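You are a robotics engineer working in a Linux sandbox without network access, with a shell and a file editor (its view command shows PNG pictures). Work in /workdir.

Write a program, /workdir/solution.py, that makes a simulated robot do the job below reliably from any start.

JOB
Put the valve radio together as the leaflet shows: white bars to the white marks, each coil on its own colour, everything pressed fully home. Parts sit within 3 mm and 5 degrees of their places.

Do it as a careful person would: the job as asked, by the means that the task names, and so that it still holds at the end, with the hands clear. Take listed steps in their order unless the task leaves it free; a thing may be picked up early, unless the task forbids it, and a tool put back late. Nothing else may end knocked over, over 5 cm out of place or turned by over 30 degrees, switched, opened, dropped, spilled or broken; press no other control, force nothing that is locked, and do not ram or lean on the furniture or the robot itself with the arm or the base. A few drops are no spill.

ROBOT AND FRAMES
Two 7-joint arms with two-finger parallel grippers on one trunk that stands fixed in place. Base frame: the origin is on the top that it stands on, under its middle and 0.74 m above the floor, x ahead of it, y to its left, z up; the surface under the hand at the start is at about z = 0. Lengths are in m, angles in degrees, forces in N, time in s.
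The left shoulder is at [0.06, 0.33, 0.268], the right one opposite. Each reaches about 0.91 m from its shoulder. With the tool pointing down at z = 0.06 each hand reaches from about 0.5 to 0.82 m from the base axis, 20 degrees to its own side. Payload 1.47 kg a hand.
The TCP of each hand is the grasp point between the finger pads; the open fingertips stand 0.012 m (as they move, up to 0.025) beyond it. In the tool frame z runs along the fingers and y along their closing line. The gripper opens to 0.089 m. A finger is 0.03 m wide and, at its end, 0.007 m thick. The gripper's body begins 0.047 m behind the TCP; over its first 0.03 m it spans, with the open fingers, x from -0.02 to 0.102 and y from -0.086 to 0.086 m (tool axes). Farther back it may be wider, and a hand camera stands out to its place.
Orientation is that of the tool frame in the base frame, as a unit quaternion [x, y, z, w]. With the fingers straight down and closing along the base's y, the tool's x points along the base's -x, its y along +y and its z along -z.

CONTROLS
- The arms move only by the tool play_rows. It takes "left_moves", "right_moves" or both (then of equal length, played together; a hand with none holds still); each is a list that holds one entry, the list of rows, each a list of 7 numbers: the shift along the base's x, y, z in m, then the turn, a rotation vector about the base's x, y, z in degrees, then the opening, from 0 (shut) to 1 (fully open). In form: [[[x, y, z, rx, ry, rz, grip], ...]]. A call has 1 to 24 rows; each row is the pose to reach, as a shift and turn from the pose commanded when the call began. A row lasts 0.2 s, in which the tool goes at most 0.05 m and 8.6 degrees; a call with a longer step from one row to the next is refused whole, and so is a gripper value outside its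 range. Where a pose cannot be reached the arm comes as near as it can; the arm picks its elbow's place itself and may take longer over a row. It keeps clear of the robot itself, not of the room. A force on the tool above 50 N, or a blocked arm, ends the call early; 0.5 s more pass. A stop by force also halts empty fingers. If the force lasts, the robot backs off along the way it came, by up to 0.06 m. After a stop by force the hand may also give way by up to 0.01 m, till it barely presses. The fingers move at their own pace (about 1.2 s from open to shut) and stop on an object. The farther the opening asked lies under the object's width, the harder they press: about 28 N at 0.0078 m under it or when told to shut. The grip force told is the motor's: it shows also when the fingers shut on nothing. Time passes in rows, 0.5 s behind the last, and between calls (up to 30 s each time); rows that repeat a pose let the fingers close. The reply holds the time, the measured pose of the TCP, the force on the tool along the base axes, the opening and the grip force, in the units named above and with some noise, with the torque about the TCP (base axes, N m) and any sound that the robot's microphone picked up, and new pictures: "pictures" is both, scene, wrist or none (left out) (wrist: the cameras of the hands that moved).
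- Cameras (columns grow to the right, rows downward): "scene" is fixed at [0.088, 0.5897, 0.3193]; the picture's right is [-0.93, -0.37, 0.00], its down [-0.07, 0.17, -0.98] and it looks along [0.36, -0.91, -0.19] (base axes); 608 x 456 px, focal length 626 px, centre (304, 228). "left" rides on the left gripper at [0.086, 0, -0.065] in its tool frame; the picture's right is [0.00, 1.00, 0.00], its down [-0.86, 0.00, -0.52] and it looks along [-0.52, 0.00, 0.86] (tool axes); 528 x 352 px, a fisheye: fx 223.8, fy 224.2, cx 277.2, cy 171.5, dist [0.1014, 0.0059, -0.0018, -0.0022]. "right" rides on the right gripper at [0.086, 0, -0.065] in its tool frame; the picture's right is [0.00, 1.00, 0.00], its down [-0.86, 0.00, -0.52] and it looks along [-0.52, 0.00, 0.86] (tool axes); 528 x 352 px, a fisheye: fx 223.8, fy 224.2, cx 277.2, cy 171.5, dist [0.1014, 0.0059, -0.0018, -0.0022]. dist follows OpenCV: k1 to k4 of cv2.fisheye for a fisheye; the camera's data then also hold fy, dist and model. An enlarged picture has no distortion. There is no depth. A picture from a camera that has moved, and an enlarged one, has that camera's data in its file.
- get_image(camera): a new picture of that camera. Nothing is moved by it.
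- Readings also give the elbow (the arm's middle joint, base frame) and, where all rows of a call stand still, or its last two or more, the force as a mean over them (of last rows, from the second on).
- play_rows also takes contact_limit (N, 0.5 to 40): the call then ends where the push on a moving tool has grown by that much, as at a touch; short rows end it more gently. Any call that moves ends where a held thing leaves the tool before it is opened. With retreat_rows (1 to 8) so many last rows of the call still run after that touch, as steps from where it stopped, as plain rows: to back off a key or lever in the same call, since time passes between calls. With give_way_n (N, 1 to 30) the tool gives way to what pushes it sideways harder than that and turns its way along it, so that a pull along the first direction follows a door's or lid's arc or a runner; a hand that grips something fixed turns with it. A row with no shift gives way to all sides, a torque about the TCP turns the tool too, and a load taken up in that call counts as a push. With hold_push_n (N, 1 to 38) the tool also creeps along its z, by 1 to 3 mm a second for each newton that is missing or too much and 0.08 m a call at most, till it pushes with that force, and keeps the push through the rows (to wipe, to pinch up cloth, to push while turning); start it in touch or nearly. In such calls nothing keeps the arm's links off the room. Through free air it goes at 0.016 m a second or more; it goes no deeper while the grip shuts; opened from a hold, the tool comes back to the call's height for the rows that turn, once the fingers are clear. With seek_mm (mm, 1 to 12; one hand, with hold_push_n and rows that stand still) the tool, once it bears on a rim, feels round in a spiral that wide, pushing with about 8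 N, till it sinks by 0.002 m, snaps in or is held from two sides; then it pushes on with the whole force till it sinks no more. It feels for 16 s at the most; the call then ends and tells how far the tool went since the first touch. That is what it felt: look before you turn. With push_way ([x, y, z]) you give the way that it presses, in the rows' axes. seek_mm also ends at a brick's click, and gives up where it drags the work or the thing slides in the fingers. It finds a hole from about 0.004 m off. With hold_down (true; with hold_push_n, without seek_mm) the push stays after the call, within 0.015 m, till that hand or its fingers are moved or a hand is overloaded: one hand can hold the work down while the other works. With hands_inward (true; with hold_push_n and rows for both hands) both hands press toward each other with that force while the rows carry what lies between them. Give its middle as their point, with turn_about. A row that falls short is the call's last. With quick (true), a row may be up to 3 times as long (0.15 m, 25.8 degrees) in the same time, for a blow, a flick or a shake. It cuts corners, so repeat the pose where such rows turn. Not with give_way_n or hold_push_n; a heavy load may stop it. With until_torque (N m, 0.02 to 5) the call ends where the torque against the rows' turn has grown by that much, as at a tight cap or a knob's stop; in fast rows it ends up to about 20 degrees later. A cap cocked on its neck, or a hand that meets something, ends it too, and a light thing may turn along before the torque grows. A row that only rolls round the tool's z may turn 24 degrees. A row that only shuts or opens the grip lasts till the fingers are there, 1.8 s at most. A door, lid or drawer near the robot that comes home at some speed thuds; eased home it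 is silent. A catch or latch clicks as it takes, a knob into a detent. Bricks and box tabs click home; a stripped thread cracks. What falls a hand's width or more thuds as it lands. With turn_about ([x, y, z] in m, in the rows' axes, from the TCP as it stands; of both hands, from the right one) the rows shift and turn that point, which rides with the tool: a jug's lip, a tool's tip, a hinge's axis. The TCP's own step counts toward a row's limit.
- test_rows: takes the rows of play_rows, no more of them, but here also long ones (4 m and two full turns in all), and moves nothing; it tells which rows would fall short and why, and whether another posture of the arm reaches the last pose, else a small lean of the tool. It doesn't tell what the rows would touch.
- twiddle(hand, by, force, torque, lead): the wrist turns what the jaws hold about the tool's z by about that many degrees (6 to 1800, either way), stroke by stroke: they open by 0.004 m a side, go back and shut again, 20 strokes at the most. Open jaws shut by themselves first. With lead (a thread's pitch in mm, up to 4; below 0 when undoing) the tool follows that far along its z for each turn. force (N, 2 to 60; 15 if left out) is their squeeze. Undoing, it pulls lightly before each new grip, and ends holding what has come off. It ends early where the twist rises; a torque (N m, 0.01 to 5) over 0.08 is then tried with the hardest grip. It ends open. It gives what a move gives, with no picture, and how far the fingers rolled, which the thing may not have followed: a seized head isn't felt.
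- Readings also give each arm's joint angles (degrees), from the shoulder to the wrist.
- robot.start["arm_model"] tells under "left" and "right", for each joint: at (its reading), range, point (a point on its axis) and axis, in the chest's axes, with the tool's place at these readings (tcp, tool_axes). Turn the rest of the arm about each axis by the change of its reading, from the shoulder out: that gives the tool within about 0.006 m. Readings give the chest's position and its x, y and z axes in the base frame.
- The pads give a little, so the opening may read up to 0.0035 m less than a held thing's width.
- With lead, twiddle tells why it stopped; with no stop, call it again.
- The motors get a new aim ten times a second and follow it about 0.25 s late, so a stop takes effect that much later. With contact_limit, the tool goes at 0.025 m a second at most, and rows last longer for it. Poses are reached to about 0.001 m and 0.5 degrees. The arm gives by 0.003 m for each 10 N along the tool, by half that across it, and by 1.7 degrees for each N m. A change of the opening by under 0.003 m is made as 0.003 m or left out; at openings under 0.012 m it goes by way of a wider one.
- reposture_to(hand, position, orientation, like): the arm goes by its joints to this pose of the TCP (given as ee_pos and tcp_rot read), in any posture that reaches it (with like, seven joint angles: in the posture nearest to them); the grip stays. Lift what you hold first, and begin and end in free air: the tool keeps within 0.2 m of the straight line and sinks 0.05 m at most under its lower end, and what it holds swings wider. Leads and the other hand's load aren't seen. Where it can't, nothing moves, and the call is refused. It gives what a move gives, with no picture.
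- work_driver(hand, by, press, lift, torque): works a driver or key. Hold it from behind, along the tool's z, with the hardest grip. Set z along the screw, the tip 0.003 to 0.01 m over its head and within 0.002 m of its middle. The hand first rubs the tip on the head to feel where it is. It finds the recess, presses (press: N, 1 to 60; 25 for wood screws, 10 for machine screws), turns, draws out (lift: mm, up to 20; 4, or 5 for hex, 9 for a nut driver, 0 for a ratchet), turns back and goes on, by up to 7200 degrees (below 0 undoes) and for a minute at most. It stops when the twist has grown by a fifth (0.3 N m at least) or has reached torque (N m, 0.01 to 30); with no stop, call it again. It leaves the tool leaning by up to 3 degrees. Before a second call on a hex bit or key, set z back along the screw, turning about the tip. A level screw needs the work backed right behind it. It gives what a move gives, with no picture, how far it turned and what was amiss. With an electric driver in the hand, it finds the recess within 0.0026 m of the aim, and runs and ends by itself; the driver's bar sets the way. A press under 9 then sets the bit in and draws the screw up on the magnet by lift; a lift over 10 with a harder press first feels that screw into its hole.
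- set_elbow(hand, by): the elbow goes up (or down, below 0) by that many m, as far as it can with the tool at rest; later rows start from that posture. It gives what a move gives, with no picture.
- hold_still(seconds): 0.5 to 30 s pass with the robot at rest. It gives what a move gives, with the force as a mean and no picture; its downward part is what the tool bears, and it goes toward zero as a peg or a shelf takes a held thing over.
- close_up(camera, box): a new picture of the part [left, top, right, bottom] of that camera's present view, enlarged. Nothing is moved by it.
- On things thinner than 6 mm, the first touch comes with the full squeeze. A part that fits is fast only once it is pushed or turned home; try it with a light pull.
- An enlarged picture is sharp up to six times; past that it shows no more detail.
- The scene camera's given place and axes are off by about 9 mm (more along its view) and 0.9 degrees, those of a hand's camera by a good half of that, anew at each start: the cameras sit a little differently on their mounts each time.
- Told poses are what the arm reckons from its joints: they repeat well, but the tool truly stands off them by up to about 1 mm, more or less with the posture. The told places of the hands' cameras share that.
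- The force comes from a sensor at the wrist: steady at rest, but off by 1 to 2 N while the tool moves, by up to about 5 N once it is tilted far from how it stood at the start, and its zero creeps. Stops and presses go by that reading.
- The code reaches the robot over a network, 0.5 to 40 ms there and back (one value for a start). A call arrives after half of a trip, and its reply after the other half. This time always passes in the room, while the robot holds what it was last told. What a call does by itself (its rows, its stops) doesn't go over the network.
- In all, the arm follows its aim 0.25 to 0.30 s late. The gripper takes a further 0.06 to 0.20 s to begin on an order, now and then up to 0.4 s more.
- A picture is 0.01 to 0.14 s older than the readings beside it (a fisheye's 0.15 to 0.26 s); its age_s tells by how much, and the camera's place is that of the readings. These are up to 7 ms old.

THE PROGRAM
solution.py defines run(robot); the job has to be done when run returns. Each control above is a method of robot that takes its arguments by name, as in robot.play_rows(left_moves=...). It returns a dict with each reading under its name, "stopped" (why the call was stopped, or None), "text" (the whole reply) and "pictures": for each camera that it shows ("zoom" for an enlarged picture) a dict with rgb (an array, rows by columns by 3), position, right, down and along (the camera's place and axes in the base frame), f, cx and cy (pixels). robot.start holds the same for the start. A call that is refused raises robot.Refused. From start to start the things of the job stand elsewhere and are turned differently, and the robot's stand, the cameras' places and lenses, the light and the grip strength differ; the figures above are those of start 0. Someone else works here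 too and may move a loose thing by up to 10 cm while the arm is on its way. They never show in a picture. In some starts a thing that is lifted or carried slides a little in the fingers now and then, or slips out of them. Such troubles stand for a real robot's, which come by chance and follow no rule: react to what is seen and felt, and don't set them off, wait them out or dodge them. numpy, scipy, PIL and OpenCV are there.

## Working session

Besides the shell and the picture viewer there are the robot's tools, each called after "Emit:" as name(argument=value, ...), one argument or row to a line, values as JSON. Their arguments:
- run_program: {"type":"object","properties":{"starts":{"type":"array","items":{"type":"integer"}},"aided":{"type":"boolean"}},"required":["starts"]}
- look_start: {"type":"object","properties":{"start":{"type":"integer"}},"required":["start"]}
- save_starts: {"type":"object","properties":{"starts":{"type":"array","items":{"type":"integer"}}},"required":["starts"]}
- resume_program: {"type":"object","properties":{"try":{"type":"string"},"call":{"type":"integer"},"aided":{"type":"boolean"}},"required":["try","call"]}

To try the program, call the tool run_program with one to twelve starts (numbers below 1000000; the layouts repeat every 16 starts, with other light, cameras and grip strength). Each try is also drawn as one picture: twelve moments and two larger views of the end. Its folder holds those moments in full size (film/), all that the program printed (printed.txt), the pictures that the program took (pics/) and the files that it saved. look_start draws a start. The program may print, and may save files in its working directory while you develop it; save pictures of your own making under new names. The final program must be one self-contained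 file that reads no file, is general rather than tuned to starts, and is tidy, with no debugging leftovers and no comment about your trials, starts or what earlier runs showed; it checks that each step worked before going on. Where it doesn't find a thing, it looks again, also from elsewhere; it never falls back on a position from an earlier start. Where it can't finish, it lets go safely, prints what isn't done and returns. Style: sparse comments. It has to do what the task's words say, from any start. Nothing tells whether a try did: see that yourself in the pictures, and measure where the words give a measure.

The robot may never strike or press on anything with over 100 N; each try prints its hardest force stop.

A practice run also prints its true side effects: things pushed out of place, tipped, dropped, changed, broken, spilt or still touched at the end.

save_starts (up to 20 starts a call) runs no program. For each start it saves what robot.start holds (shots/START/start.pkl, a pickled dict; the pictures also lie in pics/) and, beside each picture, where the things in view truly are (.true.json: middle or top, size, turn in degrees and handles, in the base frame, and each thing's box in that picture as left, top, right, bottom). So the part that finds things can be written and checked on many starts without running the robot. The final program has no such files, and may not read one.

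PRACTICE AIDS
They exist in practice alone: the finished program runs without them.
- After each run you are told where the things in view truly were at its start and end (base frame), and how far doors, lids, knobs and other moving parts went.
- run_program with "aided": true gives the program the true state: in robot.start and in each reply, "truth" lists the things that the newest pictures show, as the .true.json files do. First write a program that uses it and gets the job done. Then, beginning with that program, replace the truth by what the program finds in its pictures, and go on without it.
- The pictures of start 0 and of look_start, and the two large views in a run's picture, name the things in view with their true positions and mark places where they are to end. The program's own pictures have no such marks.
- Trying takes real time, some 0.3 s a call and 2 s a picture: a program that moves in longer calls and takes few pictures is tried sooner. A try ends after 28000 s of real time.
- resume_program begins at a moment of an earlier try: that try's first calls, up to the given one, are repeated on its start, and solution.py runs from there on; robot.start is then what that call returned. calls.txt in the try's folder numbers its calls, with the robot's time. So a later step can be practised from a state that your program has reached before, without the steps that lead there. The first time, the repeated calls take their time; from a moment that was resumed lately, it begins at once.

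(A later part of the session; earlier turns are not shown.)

```bash
cd /workdir && cat src/a_geom.py src/b_robot.py src/c_view.py
```

```text
"""Puts the valve radio together with the right arm. Lengths are in mm, angles in degrees."""
from dataclasses import dataclass
from functools import cache
from itertools import islice, product

import cv2
import numpy as np
from numpy.linalg import inv, norm, pinv
from scipy.ndimage import grey_dilation
from scipy.optimize import least_squares
from scipy.spatial.transform import Rotation

X, Y, Z = np.eye(3)
RANDOM = np.random.default_rng(1)


class Trouble(Exception):
    """A step did not work."""


# ---------------------------------------------------------------- geometry

def about(axis, angle):
    return Rotation.from_rotvec(np.multiply.outer(angle, axis), degrees=True).as_matrix()


def pose(place=(0, 0, 0), turn=(0, 0, 0)):
    frame = np.eye(4)
    frame[:3, :3] = Rotation.from_rotvec(turn, degrees=True).as_matrix()
    frame[:3, 3] = place
    return frame


def put(frame, points):
    return np.asarray(points, float) @ frame[:3, :3].T + frame[:3, 3]


def moved(frame, shift=(0, 0, 0), turn=(0, 0, 0)):
    """The frame shifted and turned about its own origin, in base axes."""
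    return pose(frame[:3, 3] + shift, turn) @ pose(-frame[:3, 3]) @ frame


def between(a, b):
    turn = Rotation.from_matrix(b[:3, :3] @ a[:3, :3].T).as_rotvec(degrees=True)
    return b[:3, 3] - a[:3, 3], turn


def heading(vector):
    return np.degrees(np.arctan2(vector[1], vector[0]))


def lean(frame):
    return np.degrees(np.arccos(np.clip(frame[2, 2], -1, 1)))


def unit(vectors):
    return vectors / np.maximum(norm(vectors, axis=-1, keepdims=True), 1e-9)


def corners(low, high):
    return np.array(list(product(*zip(low, high))), float)


def pointing(place, yaw, tilt=0):
    """Fingers down; at yaw 0 the camera is on the -x side, and a positive tilt raises it."""
    return pose(place, yaw * Z) @ pose(turn=(180 + tilt) * Y)


class Solid:
    """A box whose outline is grown by a radius; with no width it is a cylinder."""

    def __init__(self, frame, low, high, radius=0):
        self.frame = frame @ pose(np.add(low, high) / 2)
        self.half = np.subtract(high, low) / 2
        self.radius = radius
        extent = abs(self.frame[:3, :3]) @ (self.half + (radius, radius, 0))
        self.box = self.frame[:3, 3] + [-extent, extent]

    def distance(self, points):
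        d = abs((points - self.frame[:3, 3]) @ self.frame[:3, :3]) - self.half
        side = self.join(d[..., 0], d[..., 1]) - self.radius
        return self.join(side, d[..., 2])

    @staticmethod
    def join(a, b):
        return np.where((a > 0) & (b > 0), np.sqrt(a * a + b * b), np.maximum(a, b))


def distance(solids, points, most=40):
    """How far each point is from the nearest solid, up to a limit."""
    flat, boxes = points.reshape(-1, 3), np.reshape([solid.box for solid in solids], (-1, 2, 3))
    near = (boxes[:, 0] < flat.max(0) + most) & (boxes[:, 1] > flat.min(0) - most)
    nearest = np.full(points.shape[:-1], float(most))
    for i in np.flatnonzero(near.all(1)):
        nearest = np.minimum(nearest, solids[i].distance(points))
    return nearest


# ---------------------------------------------------------------- the robot's shape

OPEN = 89
SHOULDER = np.array([60, -330, 268.])
UPPER, FORE, WRIST = np.array([[52.5, 0, 293], [-77.5, 0, 342.5], [-76, 0, 246.8]])
JOINT_AXES = np.array([Z, Y, Z, Y, Z, Y, Z])
LIMITS = np.array([[-110, -116, -78, -3, -78, 2, -175], [125, 50, 78, 181, 78, 178, 175]])  # the range used
CAPSULES = [  # link, two ends, radius
    (0, (0, 0, 0), (0, 75, 0), 52), (1, (0, 90, 0), (0, 80, 100), 40),
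    (1, (0, 70, 110), (0, 0, 150), 45), (2, (0, 0, 153), (0, 0, 223), 45),
    (2, (52, 0, 293), (52, -70, 293), 48), (3, (0, -85, 0), (-77, -75, 120), 34),
    (3, (-77, -60, 125), (-77, 0, 125), 43), (4, (0, 0, -210), (0, 0, -140), 42),
    (4, (0, -30, -110), (0, -70, -60), 25), (4, (0, -70, -60), (0, -60, 0), 30),
    (4, (0, -50, 0), (0, 0, 0), 40), (5, (0, 0, 0), (-76, 0, 0), 42),
    (6, (0, 0, -250), (0, 0, -130), 40)]
TRUNK = [Solid(pose(SHOULDER), (0, 0, -268), (0, 0, -215), 82),
         Solid(pose(SHOULDER), (0, 0, -268), (0, 0, 50), 65),
         Solid(pose(), (0, 0, 0), (0, 0, 250), 65)]
LENS = pose((86, 0, -65), -31.2 * Y) @ pose(turn=90 * Z)


def fingertip(gap):
    return np.sqrt(55 ** 2 - (gap / 2 - 9) ** 2) - 30


@cache
def hand_points(gap, pitch=7):
    """Points on the skin of the gripper and its camera, in the tool frame."""
    tip, y = fingertip(gap), gap / 2
    swing = 40.15 - np.degrees(np.arcsin((y - 9) / 55))
    _, ky, kz = (0, 35, -91) + about(X, swing) @ (0, 51, 25)
    outlines = [  # x from, x to, y, z
        [(-16, 16, y, tip - 40), (-16, 16, y, tip), (-16, 16, y + 6, tip),
         (-16, 16, y + 6, tip - 40)],
        [(-9, 9, y + 12, tip - 8), (-9, 9, y + 12, tip - 40), (-14, 14, y + 19, tip - 46),
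         (-14, 14, y + 32, tip - 60), (-8, 8, ky, kz), (-8, 8, ky, kz - 14), (-8, 8, 50, -100)],
        [(-20, 30, 0, -47), (-20, 30, 40, -47), (-20, 30, 53, -60), (-20, 30, 53, -105),
         (-37, 37, 37, -130)],
        [(-56, -32, 0, -80), (-56, -32, 16, -80), (-56, -32, 16, -122)],
        [(72, 100, 0, -61), (72, 100, 14, -61), (72, 111, 14, -75), (60, 111, 14, -100),
         (36, 70, 10, -122)]]
    points = []
    for outline in np.array(sum((list(zip(o, o[1:])) for o in outlines), [])):
        for x0, x1, y, z in np.linspace(*outline, int(np.ptp(outline, axis=0).max() / pitch) + 2):
            points += [(x, y, z) for x in np.linspace(x0, x1, int((x1 - x0) / pitch) + 2)]
    return np.unique(np.r_[points, np.multiply(points, (1, -1, 1))].round(1), axis=0)


def fingers(tool, gap):
    tip, y = fingertip(gap), gap / 2
    return [Solid(tool @ pose(turn=side * Z), low, high) for side in (0, 180) for low, high in (
        ((-17, y + 0.3, tip - 42), (17, y + 8, tip + 1)), ((-10, y, tip - 46), (10, y + 13, tip - 6)),
        ((-14, y + 2, -60), (14, y + 32, tip - 42)))]


def links(postures):
    """Axes and origin of each link, for many postures at once."""
    postures = np.atleast_2d(postures) + (0, 0, 0, 0, 0, 0, 180)
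    axes, origin, frames = np.eye(3), np.tile(SHOULDER, (len(postures), 1)), []
    steps = 0 * X, 0 * X, UPPER, FORE, 0 * X, WRIST, 0 * X
    for angle, axis, step in zip(postures.T, JOINT_AXES, steps):
        axes = axes @ about(axis, angle)
        frames.append((axes, origin))
        origin = origin + axes @ step
    return frames


def carried(link, points):
    return points @ link[0].transpose(0, 2, 1) + link[1][:, None]


def slack(postures):
    return np.minimum(postures - LIMITS[0], LIMITS[1] - postures)


def postures_for(tool):
    """Elbow-up joint angles that reach the tool pose, sampled over the last joint."""
    q7 = np.tile(np.arange(-168, 169, 2.), 2)
    branch = np.repeat([1, -1], len(q7) // 2)
    hand = tool[:3, :3] @ about(Z, -180 - q7)
    span = np.einsum('nji,nj->ni', hand, tool[:3, 3] - hand @ WRIST - SHOULDER)
    a, b = norm(UPPER), norm(FORE)
    bend = ((span ** 2).sum(1) - a * a - b * b) / (2 * a * b)
    q4 = np.degrees(np.arccos(bend.clip(-1, 1))) + heading(UPPER[::-2]) - heading(FORE[::-2])
    fore = about(Y, -q4) @ UPPER + FORE
    rise = fore[:, 2] / np.hypot(span[:, 0], span[:, 2])
    q6 = branch * np.degrees(np.arccos(rise.clip(-1, 1))) - heading(span.T[::-2])
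    q5 = heading(fore.T) - heading(np.einsum('nij,nj->in', about(Y, q6), span))
    upper = hand @ about(Y, -q6) @ about(Z, -q5) @ about(Y, -q4)
    side = np.where(upper[:, 2, 0] < 0, 1, -1)
    q = np.c_[heading(side * upper[:, :, 2].T),
              side * np.degrees(np.arccos(upper[:, 2, 2].clip(-1, 1))),
              heading(side * (upper[:, 2] * (-1, 1, 1)).T), q4,
              (q5 + 180) % 360 - 180, (q6 + 180) % 360 - 180, q7]
    return q[(abs(bend) < 1) & (abs(rise) < 1) & (slack(q).min(1) > 2)]


def follow(posture, goal):
    """The postures that the arm takes by itself on a straight way to the goal."""
    postures, tool = [posture], pose()
    for share in 1 / 5, 1 / 4, 1 / 3, 1 / 2, 1, 1:
        axes, origins = (np.concatenate(column) for column in zip(*links(postures[-1])))
        pivots = np.einsum('nij,nj->ni', axes, JOINT_AXES)
        motions = np.c_[np.radians(np.cross(pivots, origins[6] - origins)), pivots]
        tool[:3] = np.c_[axes[6], origins[6]]
        postures.append(postures[-1] + share * np.concatenate(between(tool, goal)) @ pinv(motions))
    return np.array(postures)


def swings(posture, tool):
    """The farthest postures into which the arm may swing by itself to ease a sharply bent elbow."""
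    q = postures_for(tool) if posture[3] > 172 else np.zeros((0, 7))
    q = q[(q[:, 3] > 172) & (norm(q - posture, axis=1) < 60)]
    return list(q[q[:, 3] < q[:, 3].min() + 0.4][[0, -1]]) if len(q) else []


def arm_room(postures, solids, trunk=TRUNK):
    """How far the arm's links stay from the solids, and its wrist from the trunk, for each posture."""
    frames, rooms = links(postures), []
    for i, a, b, radius in CAPSULES:
        spine = carried(frames[i], np.linspace(a, b, 4))
        rooms.append(distance(solids + trunk * (i > 3), spine, radius + 36).min(1) - radius)
    return np.min(rooms, axis=0)


def hand_room(postures, solids, points):
    """How far points that ride with the tool stay from the solids and the upper arm."""
    frames = links(postures)
    points = carried(frames[6], points)
    room = distance(solids + TRUNK, points).min(1)
    for i, a, b, radius in CAPSULES[:4]:
        centres = carried(frames[i], np.linspace(a, b, 3))
        room = np.minimum(room, norm(points[:, None] - centres[:, :, None], axis=-1).min((1, 2)) - radius)
    return room


def ranked_postures(tool, solids):
    """The postures for a tool pose, each with its cost, the most comfortable first."""
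    q = postures_for(tool)
    room = arm_room(q, solids) if len(q) else np.zeros(0)
    cost = (abs(q[:, 4]) / 3 + (np.maximum(0, 35 - room) / 8) ** 2
            + 50 * (np.maximum(0, 1 - slack(q) / (12, 12, 12, 6.5, 12, 12, 22)) ** 2).sum(1))
    return [(q[i], cost[i]) for i in np.argsort(cost) if room[i] > 6]


def best_posture(tool, solids):
    return next(iter(ranked_postures(tool, solids)), (None, np.inf))


# ---------------------------------------------------------------- moving

class Arm:
    def __init__(self, robot, side):
        self.robot, self.side = robot, side
        self.sounds = ''
        self.read(robot.start)
        self.aim, self.gap, self.clear_height = self.tool, OPEN, self.tool[2, 3]

    def read(self, reply):
        place, turn, self.joints, self.force, torque, width = (
            np.array(reply[f'{self.side}_{name}'])
            for name in ('ee_pos', 'tcp_rot', 'joint angles', 'contact_force', 'ft_torque', 'width'))
        self.tool = pose(place * 1000, Rotation.from_quat(turn).as_rotvec(degrees=True))
        self.torque, self.width = torque * 1000, float(width * 1000)
        self.still = False
        self.sounds += str(reply.get('heard') or '')
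        halted = bool(reply['stopped']) or 'out of reach' in reply['text']
        if halted:
            self.aim = self.tool
        return not halted

    def rows(self, goal, step=35):
        shift, turn = between(self.aim, goal)
        count = min(int(max(norm(shift) / step, norm(turn) / 8)) + 1, 23)
        return {f'{self.side}_moves': [[
            [*(k * shift / 1000).tolist(), *(k * turn).tolist(), float(self.gap / OPEN)]
            for k in np.minimum(np.arange(1, count + 2) / count, 1)]]}

    def line(self, goal, step=35, **options):
        """Goes straight to the goal; false if something stopped it."""
        reply = self.robot.play_rows(**self.rows(goal, step), **options)
        self.aim = goal
        return self.read(reply)

    def go(self, goal, step=35, **options):
        if not self.line(goal, step, **options):
            raise Trouble('the hand was stopped on its way')

    def rise(self):
        """Goes straight up to the height at which the hand last travelled."""
        height, outward = self.clear_height, unit((self.aim[:3, 3] - SHOULDER) * (1, 1, 0))
        for _ in range(4):
            self.shift(np.clip(height - self.aim[2, 3], 0, 24) * Z, 6)
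            if self.shift(max(0, height - self.aim[2, 3]) * Z, 20):
                return
            self.shift(2 * outward)
        raise Trouble('the hand cannot rise')

    def ease(self):
        """Takes the push off without lifting."""
        self.shift((self.tool - self.aim)[2, 3] * Z)

    def holds(self):
        self.rest()
        return self.gap == 0 and self.width > 6

    def snapped(self):
        return self.sounds.rfind('snap') > self.sounds.rfind('pop')

    def shift(self, by, step=35, **options):
        return self.line(moved(self.aim, by), step, **options)

    def reaches(self, goal, solids):
        """Whether the arm gets straight to the goal without touching or swinging its elbow."""
        way = follow(self.joints, goal)
        dbg('  room', arm_room(way, solids, []).min().round(), '\n  slack', slack(way).min().round(1))
        return (arm_room(way, solids, []).min() > 8 and slack(way).min() > 2
                and 'fall short' not in self.robot.test_rows(**self.rows(goal))['text'])

    def grip(self, gap):
        if gap != self.gap:
            self.gap = min(gap, OPEN)
            self.line(self.aim)

    def rest(self):
        if not self.still:
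            self.read(self.robot.hold_still(seconds=0.5))
            self.still = True

    def jump(self, tool, posture):
        reply = self.robot.reposture_to(
            hand=self.side, position=(tool[:3, 3] / 1000).tolist(), like=posture.tolist(),
            orientation=Rotation.from_matrix(tool[:3, :3]).as_quat().tolist())
        self.aim, self.clear_height = tool, tool[2, 3]
        dbg('  jump', tool[:3, 3].round(), posture.round(), (reply[f'{self.side}_joint angles'] - posture).round())
        if not self.read(reply):
            raise Trouble('the arm met something on its way')

    def travel(self, goal, solids, posture, load=np.zeros((0, 3))):
        """Goes through free air by the joints, round whatever is in the way."""
        points = np.r_[hand_points(max(self.gap, self.width), 16), load]
        for attempt in range(6):
            try:
                for stop in self.route(goal, posture, solids, points, direct=not attempt):
                    self.jump(*stop)
                return
            except self.robot.Refused as refusal:
                dbg('  refused', refusal)
                continue
        raise Trouble('no way there')

    def route(self, goal, posture, solids, points, direct):
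        def room(q):
            return np.minimum(arm_room(q, solids), hand_room(q, solids, points))

        def free(a, b):
            way = np.linspace(a[1], b[1], int(abs(a[1] - b[1]).max() / 5) + 8)
            axes, places = links(way)[6]
            straight = np.linspace(places[0], places[-1], len(way))
            if (places[:, 2].min() < straight[:, 2].min() - 35
                    or norm(places - straight, axis=1).max() > 170
                    or axes[:, 2, 2].max() > max(-0.75, axes[[0, -1], 2, 2].max() + 0.1)):
                return False
            rooms = room(way)
            return rooms.min() > min(25, 0.8 * rooms[0] - 1, 0.8 * rooms[-1] - 1, rooms[0] - 1)

        def length(*stops):
            return sum(norm((a[1] - b[1]) * (1, 1, 1, 1, 1, 1, 0.3)) for a, b in zip(stops, stops[1:]))

        start, end = (self.tool, self.joints), (goal, posture)
        if direct and free(start, end):
            return [end]
        stops = []
        for _ in range(120):
            bearing, reach, height, roll = RANDOM.uniform((-80, 170, 210, -160), (60, 380, 380, 160))
            place = SHOULDER * (1, 1, 0) + about(Z, bearing) @ (reach, 0, height)
            tool = pointing(place, bearing + 180 + roll)
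            q = best_posture(tool, solids)[0]
            if q is not None and room(q)[0] > 30:
                stops.append((tool, q))
        stops.sort(key=lambda stop: length(start, stop, end))
        firsts = []
        for stop in stops:
            if free(start, stop):
                if free(stop, end):
                    return [stop, end]
                firsts.append(stop)
        pairs = product(firsts, [stop for stop in stops if free(stop, end)])
        for a, b in sorted(pairs, key=lambda pair: length(start, *pair, end))[:200]:
            if free(a, b):
                return [a, b, end]
        raise Trouble('no free way there')


# ---------------------------------------------------------------- pictures

class View:
    """A picture and its camera; mount corrects the told pose and gain the colours."""

    def __init__(self, picture, mount, gain=1, screens=()):
        self.picture, self.screens = picture, list(screens)
        self.rgb = (picture['rgb'] * gain).astype(np.float32)
        axes = Rotation.from_matrix(np.c_[picture['right'], picture['down'], picture['along']])
        self.told = pose(np.multiply(picture['position'], 1000), axes.as_rotvec(degrees=True))
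        self.frame = self.told @ mount
        soft = cv2.GaussianBlur(np.log(self.rgb + 30), (0, 0), 0.9)
        self.slopes = np.gradient(soft, axis=(1, 0))
        gx, gy = self.slopes
        ways = np.dstack([(gx * gx - gy * gy).sum(-1), 2 * (gx * gy).sum(-1)])
        self.grain = 0.002 + 2 * np.percentile(norm(np.dstack(self.slopes), axis=-1), 35)
        ways /= norm(ways, axis=-1, keepdims=True) + 2 * self.grain ** 2
        self.ways = cv2.GaussianBlur(ways, (0, 0), 1.5)  # edge directions, at twice their angle

    def project(self, points, frame=None):
        lens = self.picture
        x, y, z = np.moveaxis(put(inv(self.frame if frame is None else frame), points), -1, 0)
        scale = 1 / np.maximum(z, 1)
        if lens.get('model') == 'fisheye':
            radius = np.hypot(x, y) + 1e-9
            angle = np.arctan2(radius, z)
            scale = angle * np.polyval([*lens['dist'][::-1], 1], np.minimum(angle, 1.3) ** 2) / radius
        return np.stack([lens['cx'] - 0.5 + lens['f'] * x * scale,
                         lens['cy'] - 0.5 + lens.get('fy', lens['f']) * y * scale], -1)

    def shows(self, pixels):
        return ((pixels > 2) & (pixels < np.array(self.rgb.shape[1::-1]) - 3)).all(-1)

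    def sample(self, points):
        return lookup(self.rgb, self.project(points))


def lookup(image, pixels):
    return cv2.remap(image, pixels.astype(np.float32), None, cv2.INTER_CUBIC,
                     borderMode=cv2.BORDER_REPLICATE)


def grid(frame, half_x, half_y, pitch):
    """Points of the frame's xy plane; rows run along x, columns along y."""
    x, y = (np.arange(-round(half / pitch), round(half / pitch) + 1) * pitch for half in (half_x, half_y))
    return put(frame, np.stack(np.broadcast_arrays(x[:, None], y, 0), -1))
```

```bash
cd /workdir && cat src/d_shape.py src/e_fit.py src/f_find.py
```

```text
# ---------------------------------------------------------------- the kit

BLACK, BROWN, RED, GREEN = (44, 41, 40), (110, 64, 44), (165, 55, 52), (45, 108, 63)
COPPER, METAL, GOLD, CREAM = (160, 85, 42), (141, 143, 155), (150, 120, 58), (205, 200, 180)
MAROON, YELLOW, WOOD, BLUE = (83, 58, 49), (215, 188, 65), (135, 100, 64), (102, 115, 124)
PAPER = (200, 201, 202)
PINS = [(6, 4.5, 1.6), (6, -4.5, 1.6), (-5, 6.5, 2), (-5, -6.5, 2)]  # x, y, radius


class Shape:
    """Edges (point, tangent, two normals, sharp) and paint (point, normal, colour) of a thing."""

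    def __init__(self, *blocks):
        self.blocks = blocks
        *self.half, _, self.height, self.radius = np.max([*blocks, (0,) * 5], axis=0)
        self.edges, self.paint = np.zeros((0, 5, 3)), np.zeros((0, 3, 3))

    def solids(self, frame, grow=0):
        return [Solid(frame, (-x, -y, low - grow), (x, y, high + grow), radius + grow)
                for x, y, low, high, radius in self.blocks]

    def bounds(self, frame, margin):
        side = self.radius + max(self.half) + margin
        return put(frame, corners((-side, -side, -margin), (side, side, self.height + margin)))

    def middle(self, frame):
        return put(frame, self.height / 2 * Z)

    def skin(self, frame):
        """Points on its body, without the pins."""
        return put(frame, self.edges[self.edges[:, 0, 2] >= 0, 0][::5])

    def lying(self):
        """Frames in which it lies on its side, with its middle over the origin."""
        def settled(tilt, roll):
            frame = pose(turn=tilt * Y) @ pose(-self.height / 2 * Z, roll * Z)
            return moved(frame, -put(frame, self.edges[:, 0])[:, 2].min() * Z)

        return [min((settled(tilt, roll) for tilt in range(80, 91)), key=lambda frame: self.middle(frame)[2])
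                for roll in ([0] if self.radius else [0, 90])]

    def on_end(self):
        return [pose(), pose(self.height * Z, 180 * Y)]

    def add(self, name, *columns):
        rows = np.stack(np.broadcast_arrays(*columns), -2).reshape(-1, len(columns), 3)
        setattr(self, name, np.r_[getattr(self, name), rows])

    def turned(self, *profile, centre=(0, 0, 0), step=5):
        """Adds a round body; each row is z, radius, whether it shows as a ring, colour above it."""
        out = about(Z, np.arange(0, 360, step)) @ X
        rings = [centre + z * Z + radius * out for z, radius, *_ in profile]
        normals = [unit(np.cross(np.cross(Z, out), b - a)) for a, b in zip(rings, rings[1:])]
        for (_, _, sharp, colour), a, b, below, above in zip(
                profile, rings, rings[1:], [-Z] + normals, normals):
            count = int(norm(b[0] - a[0]) / 1.5) + 1
            skin = a + (b - a) * ((np.arange(count) + 0.5) / count)[:, None, None]
            self.add('edges', a, np.cross(Z, out), below, above, sharp)
            self.add('edges', skin, unit(b - a), above @ about(Z, step / 2), above @ about(Z, -step / 2), 0)
            if colour:
                self.add('paint', skin[count // 2 % 2::2, ::3], above[::3], colour)
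        return self

    def line(self, a, b, *normals):
        points = np.linspace(a, b, min(int(norm(np.subtract(b, a))), 80) + 2)[1:-1]
        self.add('edges', points, unit(np.subtract(b, a)), normals[0], normals[-1], 1)

    def box(self, low, high, colour):
        centre, half = np.add(low, high) / 2, np.subtract(high, low) / 2
        faces = [X, Y, Z, -X, -Y, -Z]
        for i, a in enumerate(faces):
            u, v = half * faces[i - 1], half * faces[i - 2]
            spots = np.array(list(product(np.linspace(-0.8, 0.8, 6), repeat=2)))
            self.add('paint', centre + half * a + spots @ [u, v], a, colour)
            for b in faces[:i]:
                if not a @ b:
                    middle, reach = centre + half * (a + b), half * np.cross(a, b)
                    self.line(middle - reach, middle + reach, a, b)
        return self

    def pinned(self, length, pins):
        for x, y, radius in pins:
            self.turned((-length, radius / 3, 0, None), (2 - length, radius, 0, None), (0, radius, 0, None),
                        centre=(x, y, 0), step=30)
        return self

    def barred(self):
        for y in -2.9, 2.9:
            self.line((-15, y, 3), (-15, y, 17), -X)
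        return self.pinned(13, PINS)


def valve(colour, height, radius):
    def glass(z, r, sharp=0):
        return 22 + z * (height - 22), r * radius, sharp, None

    shape = Shape((0, 0, 0, 30, 15), (0, 0, 30, 0.69 * height + 2, radius), (0, 0, 30, height, 0.78 * radius))
    shape.turned(glass(0.667, 0.625, 1), glass(0.668, 0))
    return shape.turned(
        (0.2, 13.9, 1, colour), (22, 14.9, 1, None), (22, 13.2, 1, None), glass(0.455, 0.992),
        glass(0.55, 0.935), glass(0.7, 0.74), (height - 12.15, 0.732 * radius, 1, None),
        (height - 4.4, 0.585 * radius, 0, None), (height - 1.1, 0.33 * radius, 0, None),
        (height, 0, 0, None)).barred()


def coil(colour):
    return Shape((0, 0, 0, 56, 15.3)).turned(
        (0.7, 14.85, 1, colour), (19.2, 15.15, 1, COPPER), (37.4, 15.15, 1, colour),
        (56, 14.85, 1, colour), (56, 8, 1, colour), (56, 0, 0, None)).barred()


def knob(colour, radius):
    return Shape((0, 0, 0, 19, radius)).turned(
        (0, 3.2, 1, colour), (0, radius - 0.15, 1, colour), (17, radius - 0.15, 0, colour), (19, radius - 2.1, 1, colour),
        (19.2, 0.545 * radius, 1, GOLD), (19.3, 0, 0, None))


def can():
    return Shape((0, 0, 0, 73, 22.8)).turned(
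        (0, 22.5, 0, None), (5, 22.5, 0, None), (5, 21.6, 0, METAL), (70, 21.6, 1, METAL),
        (73, 19, 1, METAL), (73, 0, 0, None))


def block(colour, x, y, height):
    return Shape((x, y, 0, height, 0)).box((0.5 - x, 0.5 - y, 0.6), (x - 0.5, y - 0.5, height - 0.6), colour)


@dataclass(eq=False)
class Kind:
    name: str
    shape: Shape
    seats: list  # where its foot rests on the chassis when it is home
    slots: list  # where it stands in the rack
    hold: float  # height at which the pads bear
    depth: float  # how far beyond the TCP they do so
    stroke: float  # from first touch to home
    period: int  # turn after which it fits again; 0 if any turn fits

    @cache
    def grasp(self, yaw, tilt, aside, height):
        """The tool in the part's frame."""
        return pose(turn=yaw * Z) @ pointing((aside, 0, height), 0, tilt) @ pose(-self.depth * Z)


SMALL = Kind('small valve', valve(BLACK, 82, 16.5), [(55, 103, 45), (55, 37, 45), (55, -29, 45)],
             [(31, -93), (31, -33), (31, 93)], 49, 11, 13, 360)
BIG = Kind('big valve', valve(BROWN, 108, 21), [(55, -99, 45)], [(31, 31)], 61, 12, 13, 360)
RED_COIL = Kind('red coil', coil(RED), [(0, 95, 50)], [(-31, 31)], 46, 12, 13, 360)
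GREEN_COIL = Kind('green coil', coil(GREEN), [(0, 18, 50)], [(-31, -93)], 46, 12, 13, 360)
CAN = Kind('can', can(), [(0, 95, 42), (0, 18, 42)], [], 57, 8, 8, 0)
CRYSTAL = Kind('crystal', block(MAROON, 6, 10.5, 29).pinned(10, [(0, -6.25, 1.3), (0, 6.25, 1.3)]),
               [(0, -50, 45)], [(-31, -33)], 24, 17, 10, 180)
PLUG = Kind('plug', block(YELLOW, 8.15, 10.5, 19).pinned(10, [(0, -5, 1.4), (0, 5, 1.4)]),
            [(0, -105, 45)], [(-31, 93)], 12, 17, 10, 180)
BLACK_KNOB = Kind('black knob', knob(BLACK, 19), [(-57, -12, 45.5)], [], 11, 18, 10.5, 0)
CREAM_KNOB = Kind('cream knob', knob(CREAM, 12), [(-57, 92, 45.5), (-57, -98, 45.5)], [],
                  11, 18, 10.5, 0)
KINDS = [SMALL, BIG, RED_COIL, GREEN_COIL, CAN, CRYSTAL, PLUG, BLACK_KNOB, CREAM_KNOB]

POCKETS = [slot for kind in KINDS[:4] for slot in kind.slots]
RACK = block(WOOD, 56, 120, 20)
LEAFLET = Shape().box((0, -210, -0.2), (297, 210, 0), PAPER)
HOLES = np.array([np.add(seat, (x, y, 0)) for kind in KINDS[:4] for seat in kind.seats for x, y, _ in PINS]
                 + [(0, y, 45) for y in (-43.75, -56.25, -100, -110)]) + 0.2 * Z
DISCS = ([(*seat, 18.5, BLACK) for seat in SMALL.seats]
         + [(55, -99, 45, 18.5, BROWN), (0, 95, 50, 20, RED), (0, 18, 50, 20, GREEN),
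            (-57, -12, 41, 26.4, CREAM)])


def chassis_shape():
    shape = block(BLUE, 85, 135, 40)
    for *top, radius, colour in DISCS:
        chamfer = 2 * (top[2] > 45)
        shape.turned((40 - top[2], radius, 1, None), (-chamfer - 0.1, radius, 0, None),
                     (0, radius - chamfer, 1, colour), (0, 12, 0, None), centre=top)
    for top in CRYSTAL.seats + PLUG.seats:
        shape.box(np.add(top, (-11, -13, -5)), np.add(top, (11, 13, 0)), CREAM)
    for foot in BLACK_KNOB.seats + CREAM_KNOB.seats:
        shape.turned((0, 3, 0, GOLD), (9, 3, 0, GOLD), (10.5, 2, 1, GOLD), (10.5, 0, 0, None), centre=foot)
    return shape


CHASSIS = chassis_shape()


# ---------------------------------------------------------------- fitting shapes to pictures

def in_sight(view, points, screens):
    eye, clear = view.frame[:3, 3], view.shows(view.project(points))
    if len(points):
        reach = 2 + np.linspace(0, 1, 40) ** 1.5 * (norm(eye - points, axis=1)[:, None] - 50)
        rays = points[:, None] + reach[..., None] * unit(eye - points)[:, None]
        middle = rays.mean(0)
        girth = norm(rays - middle, axis=-1).max(0)
        for solid in *screens, *view.screens:
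            close = solid.distance(middle) <= girth
            if close.any() and solid.distance(eye) > 0:
                clear &= solid.distance(rays[:, close]).min(1) > 0
    return clear


def outline(view, shape, frame, screens, most=1500):
    """The shape's visible edge points in its own frame, their pixels and their normals there."""
    point, tangent, a, b, sharp = shape.edges.transpose(1, 0, 2)
    ray = put(inv(frame), view.frame[:3, 3]) - point
    a, b = (a * ray).sum(1) > 0, (b * ray).sum(1) > 0
    seen = np.flatnonzero((a != b) | (a & (sharp[:, 0] > 0)))
    seen = RANDOM.permutation(seen)[:most]
    seen = np.concatenate([
        group[in_sight(view, put(frame, point[group]), screens + shape.solids(frame, grow))]
        for group, grow in ((seen[point[seen, 2] >= 0], -4), (seen[point[seen, 2] < 0], 0))])
    pixels = view.project(put(frame, point[seen]))
    along = unit(view.project(put(frame, point[seen] + 0.1 * tangent[seen])) - pixels)
    return point[seen], pixels, along[:, ::-1] * (1, -1)


def edge_peaks(view, pixels, normals, offsets):
    """Strength and exact offset of the edges met on a walk along each normal."""
    if not len(pixels):
        return np.zeros((2, 0, len(offsets)))
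    walk = pixels[:, None] + offsets[:, None] * normals[:, None]
    gx, gy = (lookup(slope, walk) for slope in view.slopes)
    nx, ny = normals.T[..., None, None]
    across, along = norm(gx * nx + gy * ny, axis=-1), norm(gx * ny - gy * nx, axis=-1)
    before, after = np.roll(across, 1, 1), np.roll(across, -1, 1)
    peak = (across >= before) & (across > after) & (abs(offsets) < offsets[-1])
    strength = np.maximum(across - 1.5 * along, 0) ** 1.5
    fraction = 0.5 * (after - before) / np.maximum(2 * across - before - after, 1e-9)
    return peak * strength / (strength + view.grain ** 1.5), offsets + peak * fraction


def fit(views, shape, frame, spans, screens=(), pivot=None):
    """Moves the shape onto the edges in the views; gives its frame and the share of edges found.

    The spans say how far it may shift along and turn about the axes of the pivot frame."""
    pivot = frame if pivot is None else pivot
    basis = np.diag(spans)[np.flatnonzero(spans)]
    state, quality = np.zeros(len(basis)), 0

    def placed(values):
        return pivot @ pose(*np.split(values @ basis, 2)) @ inv(pivot) @ frame

    for stage in range(6):
        here, motions, found = placed(state), [], []
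        outlines = [outline(view, shape, here, list(screens), 300 if stage < 4 else 1500) for view in views]
        for view, (points, pixels, normals) in zip(views, outlines):
            motions.append(np.transpose([
                ((view.project(put(placed(state + step), points)) - pixels) * normals).sum(1) / 0.01
                for step in 0.01 * np.eye(len(basis))]))
        motion = np.concatenate(motions)
        if len(motion) < 20:
            return frame, 0
        shares = np.concatenate([np.full(len(m), (len(m) + 20) ** -0.5) for m in motions])
        shares /= shares.mean()
        reach = max(np.percentile(norm(motion, axis=1), 90) * 0.4 ** stage, 4)
        offsets = np.arange(-int(1.3 * reach) - 3, int(1.3 * reach) + 4)
        strength, offset = np.concatenate(
            [edge_peaks(view, *seen[1:], offsets) for view, seen in zip(views, outlines)], 1)
        strength *= shares[:, None]
        if stage < 4:
            blur = max(reach * 0.04 * len(basis), 1.5)
            bump = -(np.arange(-int(blur), int(blur) + 1) / blur) ** 2
            table = grey_dilation(strength, structure=bump[None], mode='constant')
            spread = inv(np.eye(len(basis)) * 3 + 5 * motion.T @ motion / len(motion) / reach ** 2)
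            steps = RANDOM.multivariate_normal(0 * state, spread * (3 if stage == 0 else 1), 4000)
            steps[0] = 0
            score = sum(row.take((steps @ way + (0.5 - offsets[0])).astype(int), mode='clip')
                        for row, way in zip(table, motion)) / len(motion)
            step = steps[np.argmax(score - 0.02 * ((state + steps) ** 2).sum(1))]
        else:
            step = 0 * state
            for blur in 1.5, 1, 1, 0.7, 0.7, 0.7:
                weight = strength * np.exp(-0.5 * ((offset - (motion @ step)[:, None]) / blur) ** 2)
                pull = 1 + 0.1 * weight.sum()
                step = np.linalg.solve(motion.T * weight.sum(1) @ motion + pull * np.eye(len(basis)),
                                       motion.T @ (weight * offset).sum(1) - pull * state)
            quality = (strength * (abs(offset - (motion @ step)[:, None]) < 1.5)).max(1).mean()
        state = state + step
    return placed(state), quality


def best_fit(views, shape, frames, spans, screens, pivot):
    """The best fit from the frames, the likeliest first, and from beginnings scattered round them."""
    results = []
    for frame, scatter in product(frames, (0, 0.5)):
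        start = pivot @ pose(*np.split(scatter * RANDOM.normal(0, spans), 2)) @ inv(pivot) @ frame
        start = fit(views, shape, start, spans, screens, pivot)[0]
        results.append(fit(views, shape, start, spans, screens, pivot))
    return max(results, key=lambda result: result[1] - 0.004 * norm((result[0] - frames[0])[:3, 3]))


def fit_key(views, shape, frame, screens):
    """Turns a keyed part about its axis until its bar and pins match the views."""
    key, spans = Shape(*shape.blocks).barred(), (0, 0, 0, 0, 0, 6)
    results = [fit(views, key, frame @ pose(turn=turn * Z), spans, screens) for turn in range(-18, 19, 6)]
    turned, quality = fit(views, key, max(results, key=lambda result: result[1])[0], spans, screens)
    dbg(' key', between(frame, turned)[1][2].round(1), f'q{quality:.2f}')
    return turned if quality > 0.2 else frame


# ---------------------------------------------------------------- the chassis

def find_chassis(view):
    pitch = 3
    spots = grid(pose(), 85, 135, pitch)
    template = np.full(spots.shape, BLUE, np.float32)
    plates = [(*seat, 13, CREAM) for seat in CRYSTAL.seats + PLUG.seats]
    for x, y, _, radius, colour in DISCS + plates:
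        template[norm(spots - (x, y, 0), axis=-1) < radius] = colour
    best = 0, None
    for yaw in range(-180, 180, 4):
        points = grid(pose((320, -200, 43), yaw * Z), 400, 400, pitch)
        match = cv2.matchTemplate(view.sample(points), template, cv2.TM_CCOEFF_NORMED)
        _, score, _, (column, row) = cv2.minMaxLoc(match)
        if score > best[0]:
            centre = points[row + spots.shape[0] // 2, column + spots.shape[1] // 2]
            best = score, pose(centre * (1, 1, 0), yaw * Z)
    dbg('chassis match', best[0])
    return fit([view], CHASSIS, best[1], (6, 6, 0, 0, 0, 4))[0] if best[0] > 0.55 else None


def hole_centre(view, centre):
    """The point about which the picture is round, or None."""
    for _ in range(6):
        points = grid(pose(centre), 5.4, 5.4, 0.2)
        gx, gy = np.gradient(cv2.GaussianBlur(view.sample(points), (0, 0), 1), axis=(0, 1))
        offset = (points - centre)[..., None, :2]
        weight = np.sqrt(((4.5 - norm(offset, axis=-1)) / 0.6).clip(0, 1))
        rows = np.stack([gy * weight, -gx * weight], -1)
        misses, rows = (rows * offset).sum(-1).ravel(), rows.reshape(-1, 2)
        centre = centre + np.r_[np.linalg.lstsq(rows, misses, rcond=None)[0], 0]
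    return centre if (misses ** 2).sum() < 0.35 * (rows ** 2).sum() - 1 else None


def find_holes(view, chassis, screens=()):
    holes = put(chassis, HOLES)
    centres = {i: hole_centre(view, holes[i]) for i in np.flatnonzero(in_sight(view, holes, screens))}
    good = [i for i, centre in centres.items() if centre is not None and norm(centre - holes[i]) < 3]
    return HOLES[good], np.array([centres[i] for i in good]).reshape(-1, 3)


def calibrate(views, chassis):
    """Solves for the camera's mount and the chassis from the socket holes in several views."""
    seen = []
    for view in views:
        holes, centres = find_holes(view, fit([view], CHASSIS, chassis, (20, 20, 10, 0, 0, 3))[0])
        seen.append((holes, view.project(centres)))

    def misses(values):
        mount, shift, *sways = (pose(*pair) for pair in values.reshape(-1, 2, 3))
        return np.concatenate(
            [(view.project(put(chassis @ shift, holes), view.told @ sway @ mount) - pixels).ravel() / 0.1
             for view, sway, (holes, pixels) in zip(views, sways, seen)]
            + [values[8:11] / (1, 0.1, 0.1), (values[12:].reshape(-1, 2, 3) / [[0.2], [0.025]]).ravel()])

    result = least_squares(misses, np.zeros(12 + 6 * len(views)), x_scale='jac')
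    result = least_squares(misses, result.x, loss='soft_l1', x_scale='jac', max_nfev=40)
    mount, shift, *sways = result.x.reshape(-1, 2, 3)
    dbg('calib', [len(s[0]) for s in seen], mount.ravel(), (chassis @ pose(*shift))[:3, 3], shift[1], np.median(abs(result.fun)), abs(np.array(sways)).max((0, 2)))
    if sum(len(holes) > 7 for holes, _ in seen) < 4 or abs(np.array(sways)).max() > 2:
        raise Trouble('the views of the chassis do not agree')
    return pose(*mount), chassis @ pose(*shift)


def colour_gain(views, chassis):
    top = grid(chassis @ pose(40 * Z), 80, 130, 4)
    return BLUE / np.median(np.concatenate([v.sample(top)[v.shows(v.project(top))] for v in views]), 0)


# ---------------------------------------------------------------- finding things

def likeness(rgb, paint, turn):
    """How well colours match the paint; faces that do not look up are darker and less true."""
    up = (paint[:, 1] @ turn[2, :3]).clip(0)
    tone = np.log(paint[:, 2] * (0.55 + 0.45 * up[:, None]) + 12)
    off = np.log(np.maximum(rgb, 0) + 12) - tone
    spread = 0.12 - 0.07 * up + 0.25 * tone.std(-1)
    return np.exp(-0.5 * (off.mean(-1) / 0.5) ** 2 - 0.5 * (off.std(-1) / spread) ** 2)


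def resemblance(view, shape, turn, places):
    """How much the view looks like the shape standing at each place, from 0 to 1."""
    paint = shape.paint[RANDOM.permutation(len(shape.paint))[:70]]
    a, b = (shape.edges[:, 2:4] @ turn[2] > 0.01).T
    edges = shape.edges[RANDOM.permutation(np.flatnonzero((a != b) | (shape.edges[:, 4, 0] > 0)))[:70]]
    eyes = (view.frame[:3, 3] - places) @ turn

    def facing(points, normals):
        return (eyes @ normals.T - (points * normals).sum(1)).clip(0)

    def mean(values, pixels, weights):
        return (values * view.shows(pixels) * weights).sum(1) / (weights.sum(1) + 1e-6)

    pixels = view.project(places[:, None] + paint[:, 0] @ turn.T)
    colour = mean(likeness(lookup(view.rgb, pixels), paint, turn), pixels, facing(paint[:, 0], paint[:, 1]))
    pixels = view.project(places[:, None] + edges[:, 0] @ turn.T)
    seen = facing(edges[:, 0], edges[:, 2]) + facing(edges[:, 0], edges[:, 3]) > 0
    ahead = view.project(places[:, None] + (edges[:, 0] + edges[:, 1]) @ turn.T)
    ways = (lookup(view.ways, pixels) @ (-1, 1j) * (unit(ahead - pixels) @ (1, 1j)) ** 2).real
    return colour * mean(ways, pixels, seen)


def paint_match(views, shape, frame, screens):
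    total = weights = 1e-6
    for view in views:
        points = put(frame, shape.paint[:, 0])
        weight = (unit(view.frame[:3, 3] - points) * (shape.paint[:, 1] @ frame[:3, :3].T)).sum(1).clip(0)
        weight *= in_sight(view, points, screens)
        total += weight @ likeness(view.sample(points[None])[0], shape.paint, frame)
        weights += weight.sum() + 0.1
    return total / weights


def wholeness(views, shape, frame, screens):
    """The share of edges found on the less well matched sides of the shape."""
    found, count = np.zeros(8), np.full(8, 3.)
    for view in views:
        points, pixels, normals = outline(view, shape, frame, screens)
        spaced = np.unique(pixels // 2, axis=0, return_index=True)[1]
        strength, offset = edge_peaks(view, pixels[spaced], normals[spaced], np.arange(-3, 4))
        sides = (heading((put(frame, points[spaced]) - shape.middle(frame)).T) // 45).astype(int) % 8
        found += np.bincount(sides, (strength * (abs(offset) < 1.5)).max(1), 8)
        count += np.bincount(sides, minlength=8)
    return np.sort(found / count)[:6].mean()


def candidates(views, shape, turns, places, count):
    """The places and turns that look most like the shape in their two best views."""
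    scores = np.zeros((len(views), len(turns), len(places)), np.float32)
    for view, table in zip(views, scores):
        seen = np.concatenate([in_sight(view, batch + shape.middle(turns[0]), TRUNK)
                               for batch in np.array_split(places, 20)]) | (len(places) == 1)
        if seen.any():
            table[:, seen] = [resemblance(view, shape, turn[:3, :3], places[seen] + turn[:3, 3]) for turn in turns]
    scores = np.sort(scores, axis=0)[-2:].mean(0)
    for _ in range(count):
        i, j = np.unravel_index(scores.argmax(), scores.shape)
        scores[:, norm(places - places[j], axis=1) < 20] = 0
        yield pose(places[j]), turns[i]


def search(views, shape, turns, places, screens=(), count=6):
    """The likeliest frames of an upright thing, each with its score."""
    results = []
    for place, turn in candidates(views, shape, turns, places, count):
        frame, quality = fit(views, shape, place @ turn, (5, 5, 0, 0, 0, 10 * (len(turns) > 1)), screens, place)
        results.append((quality * np.sqrt(paint_match(views, shape, frame, screens)), frame))
    return sorted(results, key=lambda result: -result[0])


def fit_fallen(views, shape, frames, screens):
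    """The best score and frame for a part that lies or leans about as one of the frames says."""
    results = []
    for frame in frames:
        for size in 1, 0.6:
            pivot = pose(shape.middle(frame), heading(frame[:, 2]) * Z)
            spans = size * np.array([6, 4, 5, 4 * (not shape.radius), 8, 10])
            frame = fit(views, shape, frame, spans, screens, pivot)[0]
        sunk = max(0, -2 - distance(screens, shape.skin(frame)).min())
        score = wholeness(views, shape, frame, screens) * np.sqrt(paint_match(views, shape, frame, screens))
        results.append((score / (1 + sunk / 5), frame))
    return max(results, key=lambda result: result[0])


def search_fallen(views, shape, places, screens):
    """The likeliest frames of a part that may lie any way up, each with its score."""
    turns = [pose(turn=yaw * Z) @ frame for frame in shape.lying() for yaw in range(0, 360, 15)]
    turns += [pose(turn=yaw * Z) @ frame for frame in shape.on_end()
              for yaw in range(0, 180, 180 if shape.radius else 30)]
    results = [fit_fallen(views, shape, [place @ turn, place @ pose(turn=180 * Z) @ turn], screens)
               for place, turn in candidates(views, shape, turns, places, 20)]
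    return sorted(results, key=lambda result: -result[0])


def settle(views, shape, frame, screens):
    """Decides from close views which way up a fallen part lies."""
    middle, level = shape.middle(frame), min(frame[:3, 2], frame[:3, 0], key=lambda axis: round(abs(axis[2])))
    turns = [pose(turn=(heading(level) + yaw) * Z) @ rest
             for rest in shape.lying() + shape.on_end() for yaw in (0, 90, 180, 270)]
    frames = [frame] + [moved(turn, middle - shape.middle(turn)) for turn in turns]
    return fit_fallen(views, shape, 3 * [fit_fallen(views, shape, frames, screens)[1]], screens)


def bar_turn(view, frame, screens):
    """How far round from its expected side the white bar shows, or None."""
    angles = np.arange(-180, 180, 0.5)
    out = about(Z, angles) @ -X
    points = put(frame, 15.1 * out + np.linspace(4, 11, 5)[:, None, None] * Z)
    white = np.log(view.sample(points).min(-1).mean(0).clip(0) + 20)
    facing = (unit(view.frame[:3, 3] - points[2]) * (out @ frame[:3, :3].T)).sum(1)
    seen = (facing > 0.1) & in_sight(view, points[2], screens)

    def mean(low, high):
        return np.mean([np.roll(white, -i) for i in range(2 * low, 2 * high + 1)], axis=0)

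    score = seen * (mean(-9, 9) - (mean(-17, -10) + mean(10, 17)) / 2)
    contrast = mean(-6, 6) - np.maximum(mean(-18, -13), mean(13, 18))
    return angles[score.argmax()] if score.max() > 0.2 and contrast[score.argmax()] > 0.25 else None


def find_wall(views, chassis):
    """The y at which the yellowish bench top ends on the right."""
    points = grid(pose(chassis[:3, 3] - 480 * Y), 150, 300, 2)
    warmth = []
    for view in views:
        rgb = np.log(view.sample(points).clip(0) + 12)
        warmth.append(np.ma.masked_array(rgb[..., 1] - rgb[..., 2], ~view.shows(view.project(points))))
    warmth = np.ma.median(np.ma.concatenate(warmth), axis=0).filled(0)
    drops = [warmth[i:i + 5].mean() - warmth[max(i - 30, 0):i].max() for i in range(1, len(warmth))]
    return points[0, np.argmax(drops) + 1, 1]
```

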